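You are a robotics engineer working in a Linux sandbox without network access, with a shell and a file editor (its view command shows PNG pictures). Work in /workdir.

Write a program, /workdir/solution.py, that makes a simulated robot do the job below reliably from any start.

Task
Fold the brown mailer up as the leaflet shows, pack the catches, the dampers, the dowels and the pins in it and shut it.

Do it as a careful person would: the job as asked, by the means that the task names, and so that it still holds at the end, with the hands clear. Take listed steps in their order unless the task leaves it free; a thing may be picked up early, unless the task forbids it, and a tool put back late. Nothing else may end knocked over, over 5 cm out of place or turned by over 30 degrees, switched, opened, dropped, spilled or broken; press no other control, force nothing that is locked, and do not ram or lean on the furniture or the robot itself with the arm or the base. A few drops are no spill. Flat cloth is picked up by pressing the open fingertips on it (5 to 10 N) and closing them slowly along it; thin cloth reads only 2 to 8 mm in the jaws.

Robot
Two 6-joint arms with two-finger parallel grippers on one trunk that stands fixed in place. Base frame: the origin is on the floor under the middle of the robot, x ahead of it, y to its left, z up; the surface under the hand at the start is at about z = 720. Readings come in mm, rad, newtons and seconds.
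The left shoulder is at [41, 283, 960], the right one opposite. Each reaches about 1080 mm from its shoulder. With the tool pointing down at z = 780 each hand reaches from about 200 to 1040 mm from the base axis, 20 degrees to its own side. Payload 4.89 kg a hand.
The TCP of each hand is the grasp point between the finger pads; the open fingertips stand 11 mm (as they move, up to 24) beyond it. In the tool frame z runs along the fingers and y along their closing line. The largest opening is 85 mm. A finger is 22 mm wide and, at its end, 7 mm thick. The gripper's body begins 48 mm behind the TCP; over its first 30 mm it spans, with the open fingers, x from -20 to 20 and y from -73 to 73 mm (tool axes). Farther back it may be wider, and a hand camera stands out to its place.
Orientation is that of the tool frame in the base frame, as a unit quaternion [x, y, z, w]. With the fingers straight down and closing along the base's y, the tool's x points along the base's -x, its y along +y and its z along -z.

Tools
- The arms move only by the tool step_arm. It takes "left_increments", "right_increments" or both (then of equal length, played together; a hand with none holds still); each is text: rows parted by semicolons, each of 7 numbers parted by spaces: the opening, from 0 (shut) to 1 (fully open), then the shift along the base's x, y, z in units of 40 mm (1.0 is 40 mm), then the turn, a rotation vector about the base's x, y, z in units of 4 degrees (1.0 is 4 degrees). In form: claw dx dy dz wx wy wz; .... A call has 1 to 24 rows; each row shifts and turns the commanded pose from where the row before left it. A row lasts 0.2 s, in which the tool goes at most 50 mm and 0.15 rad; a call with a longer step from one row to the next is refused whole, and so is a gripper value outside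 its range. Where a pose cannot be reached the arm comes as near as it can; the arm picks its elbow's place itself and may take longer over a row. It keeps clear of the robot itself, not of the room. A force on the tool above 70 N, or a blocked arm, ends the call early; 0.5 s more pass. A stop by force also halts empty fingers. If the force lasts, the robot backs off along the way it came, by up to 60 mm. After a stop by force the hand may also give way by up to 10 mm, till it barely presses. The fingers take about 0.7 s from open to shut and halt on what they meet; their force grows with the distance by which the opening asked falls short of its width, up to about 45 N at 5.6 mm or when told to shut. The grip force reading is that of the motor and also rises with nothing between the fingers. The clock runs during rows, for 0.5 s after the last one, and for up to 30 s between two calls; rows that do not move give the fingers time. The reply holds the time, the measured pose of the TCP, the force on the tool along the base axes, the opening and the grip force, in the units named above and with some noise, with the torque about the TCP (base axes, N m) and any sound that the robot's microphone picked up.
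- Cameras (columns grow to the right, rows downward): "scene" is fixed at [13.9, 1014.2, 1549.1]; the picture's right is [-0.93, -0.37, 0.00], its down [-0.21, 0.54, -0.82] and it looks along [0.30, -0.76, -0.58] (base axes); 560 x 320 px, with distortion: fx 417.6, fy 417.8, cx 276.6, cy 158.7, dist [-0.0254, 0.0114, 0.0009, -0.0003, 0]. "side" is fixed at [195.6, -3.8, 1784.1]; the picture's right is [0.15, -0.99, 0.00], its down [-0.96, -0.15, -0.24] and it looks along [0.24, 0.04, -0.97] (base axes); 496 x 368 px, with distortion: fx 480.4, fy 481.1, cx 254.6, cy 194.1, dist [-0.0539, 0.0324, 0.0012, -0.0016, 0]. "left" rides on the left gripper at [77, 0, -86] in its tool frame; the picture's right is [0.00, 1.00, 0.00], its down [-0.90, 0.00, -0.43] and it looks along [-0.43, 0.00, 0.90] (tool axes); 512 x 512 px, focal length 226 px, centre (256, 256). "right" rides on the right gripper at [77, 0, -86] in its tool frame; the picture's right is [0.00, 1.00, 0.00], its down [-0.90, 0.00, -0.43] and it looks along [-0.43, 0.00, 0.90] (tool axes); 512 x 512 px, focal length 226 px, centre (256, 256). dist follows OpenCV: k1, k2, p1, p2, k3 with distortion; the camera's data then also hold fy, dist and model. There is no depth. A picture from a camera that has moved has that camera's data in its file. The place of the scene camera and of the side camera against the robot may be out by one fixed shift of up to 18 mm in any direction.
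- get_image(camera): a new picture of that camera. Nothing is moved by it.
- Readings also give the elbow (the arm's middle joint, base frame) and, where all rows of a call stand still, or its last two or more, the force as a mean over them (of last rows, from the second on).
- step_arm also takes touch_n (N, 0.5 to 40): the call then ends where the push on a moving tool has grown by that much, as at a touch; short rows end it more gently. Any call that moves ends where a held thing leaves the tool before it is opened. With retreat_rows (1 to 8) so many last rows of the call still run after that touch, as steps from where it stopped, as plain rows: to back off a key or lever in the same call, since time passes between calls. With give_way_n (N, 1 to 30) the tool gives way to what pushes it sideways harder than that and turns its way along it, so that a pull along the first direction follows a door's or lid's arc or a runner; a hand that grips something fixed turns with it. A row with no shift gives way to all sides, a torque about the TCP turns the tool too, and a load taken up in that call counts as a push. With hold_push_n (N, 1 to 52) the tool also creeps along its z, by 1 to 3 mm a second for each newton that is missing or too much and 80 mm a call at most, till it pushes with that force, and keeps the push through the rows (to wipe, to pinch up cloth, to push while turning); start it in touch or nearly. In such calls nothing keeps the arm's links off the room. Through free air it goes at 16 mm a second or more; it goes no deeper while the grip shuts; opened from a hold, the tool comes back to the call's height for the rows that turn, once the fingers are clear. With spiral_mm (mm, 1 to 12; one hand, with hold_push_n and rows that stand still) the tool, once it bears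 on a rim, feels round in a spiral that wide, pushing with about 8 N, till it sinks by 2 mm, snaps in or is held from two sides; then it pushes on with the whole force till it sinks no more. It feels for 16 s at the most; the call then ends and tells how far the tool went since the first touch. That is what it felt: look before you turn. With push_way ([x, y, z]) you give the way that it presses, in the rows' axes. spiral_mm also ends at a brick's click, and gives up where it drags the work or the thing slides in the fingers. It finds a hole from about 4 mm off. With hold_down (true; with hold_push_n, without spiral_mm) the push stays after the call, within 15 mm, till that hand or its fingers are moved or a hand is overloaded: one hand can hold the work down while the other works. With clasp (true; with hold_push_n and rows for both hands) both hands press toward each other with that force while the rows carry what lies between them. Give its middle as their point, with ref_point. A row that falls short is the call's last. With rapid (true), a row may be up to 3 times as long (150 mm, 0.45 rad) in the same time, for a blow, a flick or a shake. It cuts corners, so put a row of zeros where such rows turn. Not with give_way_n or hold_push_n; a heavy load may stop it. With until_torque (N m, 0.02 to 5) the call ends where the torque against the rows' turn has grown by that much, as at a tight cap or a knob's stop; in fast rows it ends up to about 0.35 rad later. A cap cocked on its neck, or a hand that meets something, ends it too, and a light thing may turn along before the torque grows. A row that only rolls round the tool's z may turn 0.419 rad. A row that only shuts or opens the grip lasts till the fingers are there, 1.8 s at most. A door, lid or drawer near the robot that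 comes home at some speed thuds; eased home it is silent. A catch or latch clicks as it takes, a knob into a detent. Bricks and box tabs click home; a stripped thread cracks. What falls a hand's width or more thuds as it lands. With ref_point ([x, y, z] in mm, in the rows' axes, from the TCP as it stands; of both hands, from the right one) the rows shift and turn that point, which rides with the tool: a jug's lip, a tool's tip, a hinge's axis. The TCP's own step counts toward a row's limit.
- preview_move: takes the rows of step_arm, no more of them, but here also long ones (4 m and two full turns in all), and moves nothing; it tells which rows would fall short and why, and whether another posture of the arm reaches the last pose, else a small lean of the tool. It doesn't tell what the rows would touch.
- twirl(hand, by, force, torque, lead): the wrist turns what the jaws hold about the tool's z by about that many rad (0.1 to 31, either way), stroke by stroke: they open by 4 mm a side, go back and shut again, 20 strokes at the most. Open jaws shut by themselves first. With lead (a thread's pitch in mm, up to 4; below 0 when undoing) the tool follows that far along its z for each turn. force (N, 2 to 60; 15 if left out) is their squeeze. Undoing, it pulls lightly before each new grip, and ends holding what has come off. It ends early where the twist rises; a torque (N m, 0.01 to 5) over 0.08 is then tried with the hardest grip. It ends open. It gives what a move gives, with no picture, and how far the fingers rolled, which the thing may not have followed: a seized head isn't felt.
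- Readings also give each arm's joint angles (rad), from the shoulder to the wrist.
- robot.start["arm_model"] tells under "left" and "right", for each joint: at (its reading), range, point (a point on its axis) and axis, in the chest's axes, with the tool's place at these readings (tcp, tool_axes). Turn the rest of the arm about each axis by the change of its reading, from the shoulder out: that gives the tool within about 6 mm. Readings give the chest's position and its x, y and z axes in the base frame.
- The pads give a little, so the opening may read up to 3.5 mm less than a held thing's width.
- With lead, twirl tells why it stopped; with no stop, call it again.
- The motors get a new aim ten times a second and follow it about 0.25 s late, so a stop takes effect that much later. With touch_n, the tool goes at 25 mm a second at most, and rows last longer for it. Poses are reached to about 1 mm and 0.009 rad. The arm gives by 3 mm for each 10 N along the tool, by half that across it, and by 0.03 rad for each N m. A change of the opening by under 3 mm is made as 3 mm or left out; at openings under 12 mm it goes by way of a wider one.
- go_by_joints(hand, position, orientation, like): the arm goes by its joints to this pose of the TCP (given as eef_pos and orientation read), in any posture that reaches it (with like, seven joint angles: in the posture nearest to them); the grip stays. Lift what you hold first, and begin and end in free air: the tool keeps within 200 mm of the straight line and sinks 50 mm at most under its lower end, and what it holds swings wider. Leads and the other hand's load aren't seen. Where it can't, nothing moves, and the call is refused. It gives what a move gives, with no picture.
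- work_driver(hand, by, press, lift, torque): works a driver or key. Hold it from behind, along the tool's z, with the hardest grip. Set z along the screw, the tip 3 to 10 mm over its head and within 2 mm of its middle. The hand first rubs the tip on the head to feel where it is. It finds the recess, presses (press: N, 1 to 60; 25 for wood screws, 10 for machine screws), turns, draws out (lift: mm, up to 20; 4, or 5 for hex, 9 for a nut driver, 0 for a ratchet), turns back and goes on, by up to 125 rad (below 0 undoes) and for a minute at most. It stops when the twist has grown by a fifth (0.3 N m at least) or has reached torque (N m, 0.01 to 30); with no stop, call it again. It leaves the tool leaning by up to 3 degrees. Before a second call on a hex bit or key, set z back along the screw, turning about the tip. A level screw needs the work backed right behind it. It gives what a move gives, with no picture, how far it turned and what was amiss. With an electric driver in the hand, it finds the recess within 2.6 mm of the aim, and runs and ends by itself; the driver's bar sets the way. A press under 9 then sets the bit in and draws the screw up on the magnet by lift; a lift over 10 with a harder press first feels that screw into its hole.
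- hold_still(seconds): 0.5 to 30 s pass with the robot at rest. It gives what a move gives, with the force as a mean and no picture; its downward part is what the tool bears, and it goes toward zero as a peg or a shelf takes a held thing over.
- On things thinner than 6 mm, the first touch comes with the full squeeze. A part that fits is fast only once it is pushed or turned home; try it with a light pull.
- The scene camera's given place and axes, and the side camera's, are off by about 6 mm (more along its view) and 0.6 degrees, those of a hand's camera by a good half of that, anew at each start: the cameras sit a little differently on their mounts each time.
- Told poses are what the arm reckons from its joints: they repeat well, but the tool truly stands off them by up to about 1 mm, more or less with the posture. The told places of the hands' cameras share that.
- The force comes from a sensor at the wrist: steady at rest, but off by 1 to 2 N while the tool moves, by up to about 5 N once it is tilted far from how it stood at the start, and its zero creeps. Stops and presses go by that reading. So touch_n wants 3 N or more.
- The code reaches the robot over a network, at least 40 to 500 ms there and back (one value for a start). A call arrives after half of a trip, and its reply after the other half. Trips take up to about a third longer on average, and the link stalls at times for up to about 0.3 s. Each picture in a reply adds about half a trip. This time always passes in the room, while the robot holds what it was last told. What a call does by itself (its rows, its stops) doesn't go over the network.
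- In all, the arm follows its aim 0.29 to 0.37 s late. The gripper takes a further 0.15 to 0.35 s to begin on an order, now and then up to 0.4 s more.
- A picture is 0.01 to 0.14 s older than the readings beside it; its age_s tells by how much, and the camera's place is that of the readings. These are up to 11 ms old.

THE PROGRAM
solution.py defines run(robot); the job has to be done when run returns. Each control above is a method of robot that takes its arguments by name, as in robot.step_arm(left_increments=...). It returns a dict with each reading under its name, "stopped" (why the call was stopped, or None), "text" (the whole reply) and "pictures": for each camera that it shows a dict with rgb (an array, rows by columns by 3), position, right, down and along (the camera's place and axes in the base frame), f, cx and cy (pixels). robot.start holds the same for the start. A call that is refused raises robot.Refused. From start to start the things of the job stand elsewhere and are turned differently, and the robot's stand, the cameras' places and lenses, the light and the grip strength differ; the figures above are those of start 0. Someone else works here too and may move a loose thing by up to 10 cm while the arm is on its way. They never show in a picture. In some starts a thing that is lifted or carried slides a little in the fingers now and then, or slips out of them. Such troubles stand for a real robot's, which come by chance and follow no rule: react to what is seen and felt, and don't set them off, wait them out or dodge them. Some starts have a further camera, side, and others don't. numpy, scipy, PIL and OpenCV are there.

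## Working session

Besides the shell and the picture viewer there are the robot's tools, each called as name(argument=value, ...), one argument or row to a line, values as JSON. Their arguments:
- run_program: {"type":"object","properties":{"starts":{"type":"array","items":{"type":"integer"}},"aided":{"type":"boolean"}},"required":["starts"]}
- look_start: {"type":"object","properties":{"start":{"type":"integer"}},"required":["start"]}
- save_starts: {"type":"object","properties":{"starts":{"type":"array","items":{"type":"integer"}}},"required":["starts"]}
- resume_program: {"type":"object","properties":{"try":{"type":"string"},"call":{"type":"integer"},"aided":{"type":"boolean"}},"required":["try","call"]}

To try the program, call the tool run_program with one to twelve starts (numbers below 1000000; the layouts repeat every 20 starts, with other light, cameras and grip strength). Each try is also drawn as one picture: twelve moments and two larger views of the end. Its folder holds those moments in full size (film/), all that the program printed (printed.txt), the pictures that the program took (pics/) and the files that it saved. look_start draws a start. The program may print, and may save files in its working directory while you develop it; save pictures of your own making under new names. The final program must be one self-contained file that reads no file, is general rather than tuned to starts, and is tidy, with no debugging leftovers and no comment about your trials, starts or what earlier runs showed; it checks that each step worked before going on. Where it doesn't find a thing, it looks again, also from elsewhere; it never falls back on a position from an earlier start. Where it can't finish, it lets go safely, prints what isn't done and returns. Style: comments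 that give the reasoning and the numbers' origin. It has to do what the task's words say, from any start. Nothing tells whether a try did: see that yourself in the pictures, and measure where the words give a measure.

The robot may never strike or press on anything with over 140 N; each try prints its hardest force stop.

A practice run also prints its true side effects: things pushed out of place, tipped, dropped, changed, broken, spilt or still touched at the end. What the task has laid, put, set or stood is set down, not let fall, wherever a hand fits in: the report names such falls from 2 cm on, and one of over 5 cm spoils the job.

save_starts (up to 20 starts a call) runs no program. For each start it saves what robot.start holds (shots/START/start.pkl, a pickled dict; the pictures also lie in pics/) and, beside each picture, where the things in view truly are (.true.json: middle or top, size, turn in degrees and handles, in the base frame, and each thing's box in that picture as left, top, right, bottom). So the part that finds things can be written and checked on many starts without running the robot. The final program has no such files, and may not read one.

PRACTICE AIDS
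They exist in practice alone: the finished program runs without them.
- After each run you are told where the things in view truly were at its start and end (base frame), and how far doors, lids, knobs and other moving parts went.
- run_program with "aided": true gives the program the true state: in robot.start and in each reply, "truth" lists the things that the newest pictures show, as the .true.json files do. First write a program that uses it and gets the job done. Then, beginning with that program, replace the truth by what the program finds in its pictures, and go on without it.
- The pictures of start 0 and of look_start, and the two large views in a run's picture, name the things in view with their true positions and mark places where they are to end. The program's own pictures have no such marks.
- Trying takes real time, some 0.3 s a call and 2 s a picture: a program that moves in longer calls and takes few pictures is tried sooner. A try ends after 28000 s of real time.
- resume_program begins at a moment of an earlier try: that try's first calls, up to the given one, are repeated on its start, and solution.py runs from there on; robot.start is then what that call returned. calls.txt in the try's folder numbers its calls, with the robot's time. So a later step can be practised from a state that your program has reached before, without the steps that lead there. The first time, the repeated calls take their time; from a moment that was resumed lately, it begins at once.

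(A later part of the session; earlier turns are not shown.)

resume_program(
  try="084_start150",
  call=178,
  aided=true,
)

```text
start 150: the program ran to its end; ended at 552 s after 36 calls; force stops 0; side effects: wr box front is still touched; picture: runs/104_start150/film.png
truly, at the start (base frame, mm): brown mailer middle [555.0, 110.0, 721.0], turned -120.0 degrees; catches middle [816.0, 227.0, 729.0], turned 131.0 degrees; brown mailer inside top [558.0, 108.0, 723.0], turned -120.0 degrees; dampers middle [476.0, 379.0, 729.0], turned 97.0 degrees; dowels middle [687.0, -183.0, 729.0], turned 16.0 degrees; pins middle [575.0, -169.0, 729.0], turned 33.0 degrees; brown mailer left inner wall middle [649.0, 272.0, 721.0], turned to 0.0 degrees (shut 90.0, open 0.0); brown mailer left wall top middle [633.0, 246.0, 721.0], turned to 0.0 degrees (shut 90.0, open 0.0); brown mailer left front ear middle [545.0, 253.0, 721.0], turned to -0.0 degrees (shut 90.0, open 0.0); brown mailer left outer wall middle [618.0, 219.0, 721.0], turned to -0.0 degrees (shut 90.0, open 0.0); brown mailer left back ear middle [683.0, 172.0, 721.0], turned to 0.0 degrees (shut 90.0, open 0.0); brown mailer right back ear middle [564.0, -33.0, 721.0], turned to 0.0 degrees (shut 90.0, open 0.0); brown mailer right inner wall middle [461.0, -52.0, 721.0], turned to 0.0 degrees (shut 90.0, open 0.0); brown mailer right lid wing middle [641.0, -64.0, 721.0], turned to 0.0 degrees (shut 90.0, open 0.0); brown mailer right wall top middle [476.0, -26.0, 721.0], turned to 0.0 degrees (shut 90.0, open 0.0); brown mailer front wall middle [484.0, 151.0, 721.0], turned to 0.0 degrees (shut 90.0, open 0.0)
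truly, at the end (base frame, mm): brown mailer middle [500.0, -3.0, 721.0], turned -92.0 degrees; catches middle [816.0, 227.0, 729.0], turned 131.0 degrees; brown mailer inside top [504.0, -3.0, 723.0], turned -92.0 degrees; dampers middle [477.0, 412.0, 729.0], turned 90.0 degrees; dowels middle [716.0, -229.0, 729.0], turned 90.0 degrees; pins middle [596.0, -329.0, 729.0], turned 90.0 degrees; brown mailer front wall middle [446.0, -1.0, 749.0], turned to 90.0 degrees (shut 90.0, open 0.0); brown mailer left front ear middle [474.0, 94.0, 748.0], turned to 87.9 degrees (shut 90.0, open 0.0); brown mailer left outer wall middle [505.0, 117.0, 739.0], turned to 38.0 degrees (shut 90.0, open 0.0); brown mailer left back ear middle [550.0, 91.0, 756.0], turned to 86.0 degrees (shut 90.0, open 0.0); brown mailer left wall top middle [506.0, 141.0, 758.0], turned to 4.4 degrees (shut 90.0, open 0.0); brown mailer back wall middle [567.0, -6.0, 746.0], turned to 61.2 degrees (shut 90.0, open 0.0); brown mailer left inner wall middle [507.0, 161.0, 780.0], turned to 6.7 degrees (shut 90.0, open 0.0); brown mailer right front ear middle [465.0, -98.0, 748.0], turned to 86.5 degrees (shut 90.0, open 0.0); brown mailer right lid wing middle [601.0, -115.0, 817.0], turned to 0.1 degrees (shut 90.0, open 0.0); brown mailer right back ear middle [542.0, -102.0, 756.0], turned to 85.9 degrees (shut 90.0, open 0.0)
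truly, parts that move: brown mailer left inner wall turns from 90 (shut) to 0 (open) degrees: 0 at the start, 0 to 6.7 on the way, 6.7 at the end; brown mailer left wall top turns from 90 (shut) to 0 (open) degrees: 0 at the start, 0 to 4.4 on the way, 4.4 at the end; brown mailer left front ear turns from 90 (shut) to 0 (open) degrees: -0 at the start, -0 to 88 on the way, 87.9 at the end; brown mailer left outer wall turns from 90 (shut) to 0 (open) degrees: -0 at the start, -0 to 38.5 on the way, 38 at the end; brown mailer left back ear turns from 90 (shut) to 0 (open) degrees: 0 at the start, 0 to 86.1 on the way, 86 at the end; brown mailer right back ear turns from 90 (shut) to 0 (open) degrees: 0 at the start, 0 to 86.3 on the way, 85.9 at the end; brown mailer right inner wall turns from 90 (shut) to 0 (open) degrees: 0 at the start, 0 to 68.1 on the way, 34.5 at the end; brown mailer right lid wing turns from 90 (shut) to 0 (open) degrees: 0 at the start, 0 to 0.1 on the way, 0.1 at the end
```

```bash
cd /workdir; d=$(ls -d runs/* | tail -1); cat $d/log.txt; ls $d/pics | grep png | tail -24 | tr '\n' ' '
```

```text
#4 look [499.4  -3.6 -92.5] ag 0.94 [-0.4 -1.9  0. ] Ba62 Fr68 Ro49 Lo40 Rfe87 Lfe88 Rbe86 Lbe88 Rt51 Ri47 | LBE86 LIW7 LOW38 LWT4 RBE86 RIW68 ROW50 RWT40
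  l front wall [0.1 0.3 1.4] F [ 0. -2.  4.] 2.9
#14 up 30  [-0.5  0.5  0.3] FW90 LFE88 RFE86 RIW34 ROW36 RWT21
  r  [-0.   0.   0.7] F [ 0. -1.  2.] 0.0
#19 up 45  [-0.5  0.5  0.3] ROW48
  r  [-0.4 -0.1  0.5] F [ 0. -2.  1.] 0.0
#24 up 65  [-0.5  0.5  0.3] ROW66
  r  [-0.4 -0.1  0.7] F [ 1. -1.  2.] 0.0
#29 up 85  [-0.5  0.5  0.3] ROW84
  r  [0.3 0.2 0.1] F [1. 0. 1.] 0.0
#32 look [497.7  -4.  -91.9] ag 0.99 [ 0.7 -2.2  0.4] Ro40 Rt28 Ri30 | BW61
unrolled [500.0, -3.0, 721.0] -92.0 0  | F [-0.8 -0.6  3.8] [-0.4  0.4  1.6] 2.9 0.0
222_side.png 224_left.png 225_right.png 233_side.png 234_scene.png 235_right.png 236_left.png 238_side.png 239_scene.png 240_right.png 241_left.png 243_side.png 244_scene.png 245_right.png 246_left.png 248_side.png 249_scene.png 250_right.png 251_left.png 254_right.png 255_side.png 256_right.png 257_left.png 258_scene.png 
```

```bash
cd /workdir; ls; wc -l src/*
```

```text
__pycache__
dev
pics
runs
shots
solution.py
src
start0
   269 src/a_base.py
   475 src/b_see.py
   361 src/c_lay.py
   598 src/d_fold.py
    44 src/e_main.py
     3 src/log.sh
    13 src/mk.py
    98 src/z_dev.py
  1861 total
```

```bash
cd /workdir; cat src/a_base.py
```

```text
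"""Fold the brown mailer as its leaflet shows, pack the four cartons in it and shut it.

Lengths are in mm, angles in degrees, forces in newtons. Most moves are given in the mailer's frame: its origin is the
middle of the floor panel, on the table; y runs toward the lid, x to the right of that. Everything is found with the
two hand cameras, which are close to the work. The sizes of the things and of the gripper were measured in pictures.

Folded card springs back: a crease keeps about 0.58 x (largest angle - 11). So each one is bent well past its goal.
Fingers meet hard things at 5 or 6 mm a second, since the arm is 0.3 s late and gives by only 1 mm for 3 N.
"""
import math
import re
from functools import partial

import cv2
import numpy as np
from scipy.spatial.transform import Rotation

RETRIES = 4                   # how often a step that has failed is begun anew
TABLE = 720.0                 # the height of the table top
BOARD = 2.7                   # the thickness of the mailer's board
# Points of the tool frame by which moves are given.
END = (0, 0, 24)              # the end of the shut fingers
BALL = 3.0                    # the radius to which a fingertip is rounded
TIP = (0, 0, 24 - BALL)       # the middle of that rounding
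KNOB = (0, 0, 15)             # the middle of the shut fingers, where they reach their full thickness


class Snag(Exception):
    """A move or a check has failed."""


def need(condition, complaint):
    if not condition:
        raise Snag(complaint)


def sin(a): return math.sin(math.radians(a))
def cos(a): return math.cos(math.radians(a))
def vec(*a): return np.array(a, float)
def polar(r, a): return vec(r * cos(a), r * sin(a))
def wrap(a): return (a + 180) % 360 - 180
def turn_z(a): return np.array([(cos(a), -sin(a), 0), (sin(a), cos(a), 0), (0, 0, 1)])


def attitude(spin, lean_x, lean_y):
    """The axes of a tool that points down with its camera toward azimuth spin, and then leans along x and y."""
    upright = np.column_stack([(cos(spin), sin(spin), 0), (sin(spin), -cos(spin), 0), (0, 0, -1)])
    return Rotation.from_rotvec(np.radians([-lean_y, lean_x, 0])).as_matrix() @ upright


def reach(opening):
    """How far the fingertips stand beyond the TCP. They swing on 57 mm links: 24 mm when shut, 11 mm when open."""
    return math.sqrt(57 ** 2 - (opening / 2 - 6) ** 2) - 32.7


def hand_rods(opening):
    """Rods (one end, other end, radius) in the tool frame that cover the fingers, and those that cover the rest."""
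    half, tip = opening / 2, reach(opening)
    fingers = [((0, 0, -62), (0, 0, -70), 24)]
    for s in (-1, 1):
        fingers += [((0, s * (half + 6), tip - 5), (0, s * (half + 6), tip - 38), 14),
                    ((0, s * (half + 14), tip - 46), (0, s * 46, -64), 20),
                    ((0, s * half, tip - 42), (0, s * 13, -60), 19)]
    return fingers, [((-30, 0, -102), (82, 0, -102), 30), ((0, 0, -130), (0, 0, -300), 56)]


def balls(rods, p, R):
    """The rods as rows of balls (middle, radius), with the tool at p and R."""
    return [(p + R @ middle, r) for a, b, r in rods for middle in np.linspace(a, b, int(2 * math.dist(a, b) / r) + 2)]


class Frame:
    """A place and heading on the table top."""

    def __init__(self, x, y, yaw):
        self.origin, self.yaw, self.R, self.state = vec(x, y, TABLE), yaw, turn_z(yaw), dict(x=x, y=y, yaw=yaw)

    @classmethod
    def of(cls, state): return cls(state['x'], state['y'], state['yaw'])

    def out(self, points): return self.origin + np.asarray(points, float) @ self.R.T
    def into(self, points): return (np.asarray(points, float) - self.origin) @ self.R


BASE = Frame(0, 0, 0)


# ---------------------------------------------------------------- moving the arms

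class Hand:
    """Collects a path of commanded poses, one for each row of 0.2 s, till it is run."""

    def __init__(self, rig, name, side):
        self.rig, self.name, self.side = rig, name, side      # side: the sign of the mailer's x on which it works
        self.path, self.angles, self.w, self.point = [], vec(180, 0, 0), self.width, vec(*END)
        self.zero, self.loaded = np.zeros(3), False           # the force sensor's zero; whether it holds a carton
        self.grey, self.mount = None, np.zeros(6)             # the table's colour in its camera; that camera's error
        self.resync()

    @property
    def width(self): return self.rig.last[self.name + '_width']

    @property
    def other(self): return self.rig.left if self is self.rig.right else self.rig.right

    def pose(self):
        last = self.rig.last
        return vec(*last[self.name + '_eef_pos']), Rotation.from_quat(last[self.name + '_orientation']).as_matrix()

    def resync(self):
        """Take the measured pose for the commanded one, as the robot does after a stop or on letting go of a load."""
        self.p, self.R = self.sent = self.pose()
        return self.read_angles()

    def read_angles(self):
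        """Work out spin and lean from the commanded attitude."""
        axis = np.cross([0, 0, 1], -self.R[:, 2])
        axis *= math.atan2(np.linalg.norm(axis), -self.R[2, 2]) / max(np.linalg.norm(axis), 1e-9)
        x = Rotation.from_rotvec(-axis).apply(self.R[:, 0])
        spin = self.angles[0] + wrap(math.degrees(math.atan2(x[1], x[0])) - self.angles[0])
        self.angles = vec(spin, math.degrees(axis[1]), -math.degrees(axis[0]))
        return self

    def step(self, p, R, w):
        self.p, self.R = p, R
        self.path.append((p, R, w))

    def to(self, frame, place, spin=None, lean=None, w=None, point=None, speed=150, rate=35, steps=None):
        """Take a point of the tool straight to a place; spin and lean are those of attitude(), in this frame.

        The opening w changes at once, or along the way if the number of steps is given."""
        w_before, start, goal = self.w, self.angles, self.angles.copy()
        if w is not None:
            self.w = w
        if point is not None:
            self.point = vec(*point)
        if spin is not None:
            goal[0] = (spin + frame.yaw) % 360                # the wrist's range has its middle at 180
        if lean is not None:
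            goal[1:] = frame.R[:2, :2] @ lean
        a, b = self.p + self.R @ self.point, frame.out(place)
        turn = abs(goal[0] - start[0]) + np.linalg.norm(goal[1:] - start[1:])
        n = steps or max(1, math.ceil(max(np.linalg.norm(b - a) / speed, turn / rate) / .2 - 1e-6))
        for k in range(1, n + 1):
            R = attitude(*(start + (goal - start) * k / n))
            opening = w_before + (self.w - w_before) * k / n if steps else self.w
            self.step(a + (b - a) * k / n - R @ self.point, R, opening)
        self.angles = goal
        return self

    def by(self, frame, shift, **how): return self.to(frame, self.aim(frame) + shift, **how)

    def swing(self, frame, pivot, turn, rate=20):
        """Turn the whole hand about a pivot by a rotation vector."""
        pivot, turn, p, R = frame.out(pivot), frame.R @ turn, self.p, self.R
        n = math.ceil(np.linalg.norm(turn) / (.2 * rate))
        for k in range(1, n + 1):
            part = Rotation.from_rotvec(turn * k / n, degrees=True).as_matrix()
            self.step(pivot + part @ (p - pivot), part @ R, self.w)
        return self.read_angles()

    def wait(self, rows=2, w=None):
        if w is not None:
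            self.w = w
        self.path += [(self.p, self.R, self.w)] * rows
        return self

    def run(self, **options):
        self.rig.run(**options)
        return self

    def rest(self):
        """Run the path and two more rows, in which the arm catches up."""
        return self.wait().run()

    def settle(self):
        """Come to rest, and go on from where the hand truly is."""
        return self.rest().resync()

    def hold_down(self, newtons):
        """Have the robot keep up a downward push. A mere commanded depth is given up if the other hand is stopped."""
        return self.wait(3).run(hold_push_n=round(newtons + self.zero[2], 1), hold_down=True, push_way=[0, 0, -1])

    def rows(self, poses):
        """The text for step_arm, in its units of 40 mm and 4 degrees. A row makes up for the last one's rounding."""
        text = []
        for p, R, w in poses:
            shift = np.round((p - self.sent[0]) / 40, 3)
            twist = np.round(Rotation.from_matrix(R @ self.sent[1].T).as_rotvec(degrees=True) / 4, 3)
            turn = Rotation.from_rotvec(twist * 4, degrees=True).as_matrix()
            self.sent = self.sent[0] + shift * 40, turn @ self.sent[1]
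            text.append(' '.join('%.3f' % v for v in (min(w / 85, 1), *shift, *twist)))
        return '; '.join(text)

    def aim(self, frame):
        """Where the path leaves the tool's point."""
        return frame.into(self.p + self.R @ self.point)

    def at(self, frame):
        """Where the tool's point was last measured."""
        p, R = self.pose()
        return frame.into(p + R @ self.point)

    def raw_force(self):
        last = self.rig.last
        return vec(*last.get(self.name + '_mean force', last[self.name + '_ft_force']))

    def tare(self):
        """The sensor's zero creeps and shifts with the tool's tilt, so it is taken just before each touch."""
        self.zero = self.raw_force()
        return self

    def force(self, frame): return (self.raw_force() - self.zero) @ frame.R

    def can_reach(self, place, R):
        """Can the shut fingers' end be at this place and attitude? The lengths are those of the arm's model.

        The wrist has to keep 285 mm from the arm's base, the two long links span 817, and the last joint rolls the
        tool 175 degrees either way from the arm's own heading. All three get a margin."""
        wrist = place - 266 * R[:, 2] - (60, -420 * self.side, 960)
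        radius = math.hypot(*wrist[:2])
        if radius < 305 or place[0] < 235:
            return False
        # The links move in an upright plane, 134 mm beside the wrist; a last link of 100 mm is square to the tool.
        heading = math.degrees(math.atan2(wrist[1], wrist[0]) - self.side * math.asin(134 / radius))
        ahead = vec(*polar(1, heading), 0)
        lean = math.degrees(math.atan2(-R[:, 2] @ ahead, -R[2, 2]))
        roll = math.degrees(math.atan2(-R[1, 0], -R[0, 0])) - heading
        return np.linalg.norm((wrist @ ahead, wrist[2]) - polar(100, -lean)) < 795 and abs(roll) < 163


class Rig:
    """The robot with its two hands, its last reply and the number of clicks heard."""

    def __init__(self, robot):
        self.robot, self.last, self.clicks = robot, robot.start, 0
        self.hands = self.left, self.right = Hand(self, 'left', -1), Hand(self, 'right', 1)

    def run(self, carrying=False, **options):
        """Play the hands' paths together, 24 rows a call. A stop raises Snag, unless it is a touch as asked."""
        hands = [hand for hand in self.hands if hand.path]
        n = max((len(hand.path) for hand in hands), default=0)
        paths = {hand: hand.wait(n - len(hand.path)).path for hand in hands}
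        for hand in hands:
            hand.path = []
        done = 0
        while done < n:
            for hand in hands: margin(hand, paths[hand][done:done + 24])  #D
            rows = {hand.name + '_increments': hand.rows(paths[hand][done:done + 24]) for hand in hands}
            self.last = self.robot.step_arm(**rows, **options)
            note(self.last)  #D
            why, text = self.last['stopped'], self.last['text']
            self.clicks += sum(line.count('click') for line in text.splitlines() if line.startswith('heard'))
            if why and 'left the tool' in why and not carrying:
                # Card that slides off a finger counts as a thing lost; the rest of the path still holds.
                done += int(re.search(r'in row (\d+)', text).group(1)) - 1
                for hand in hands:
                    hand.sent = hand.pose()
            elif why or 'out of reach' in text:
                for hand in hands:
                    hand.resync()
                need(why and 'touch_n' in options, why or 'a pose was out of reach')
                return
            else:
                done += 24

    def shoot(self, *hands):
        return [Shot(hand, self.robot.get_image(camera=hand.name)['pictures'][hand.name])
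                for hand in hands or self.hands]
```

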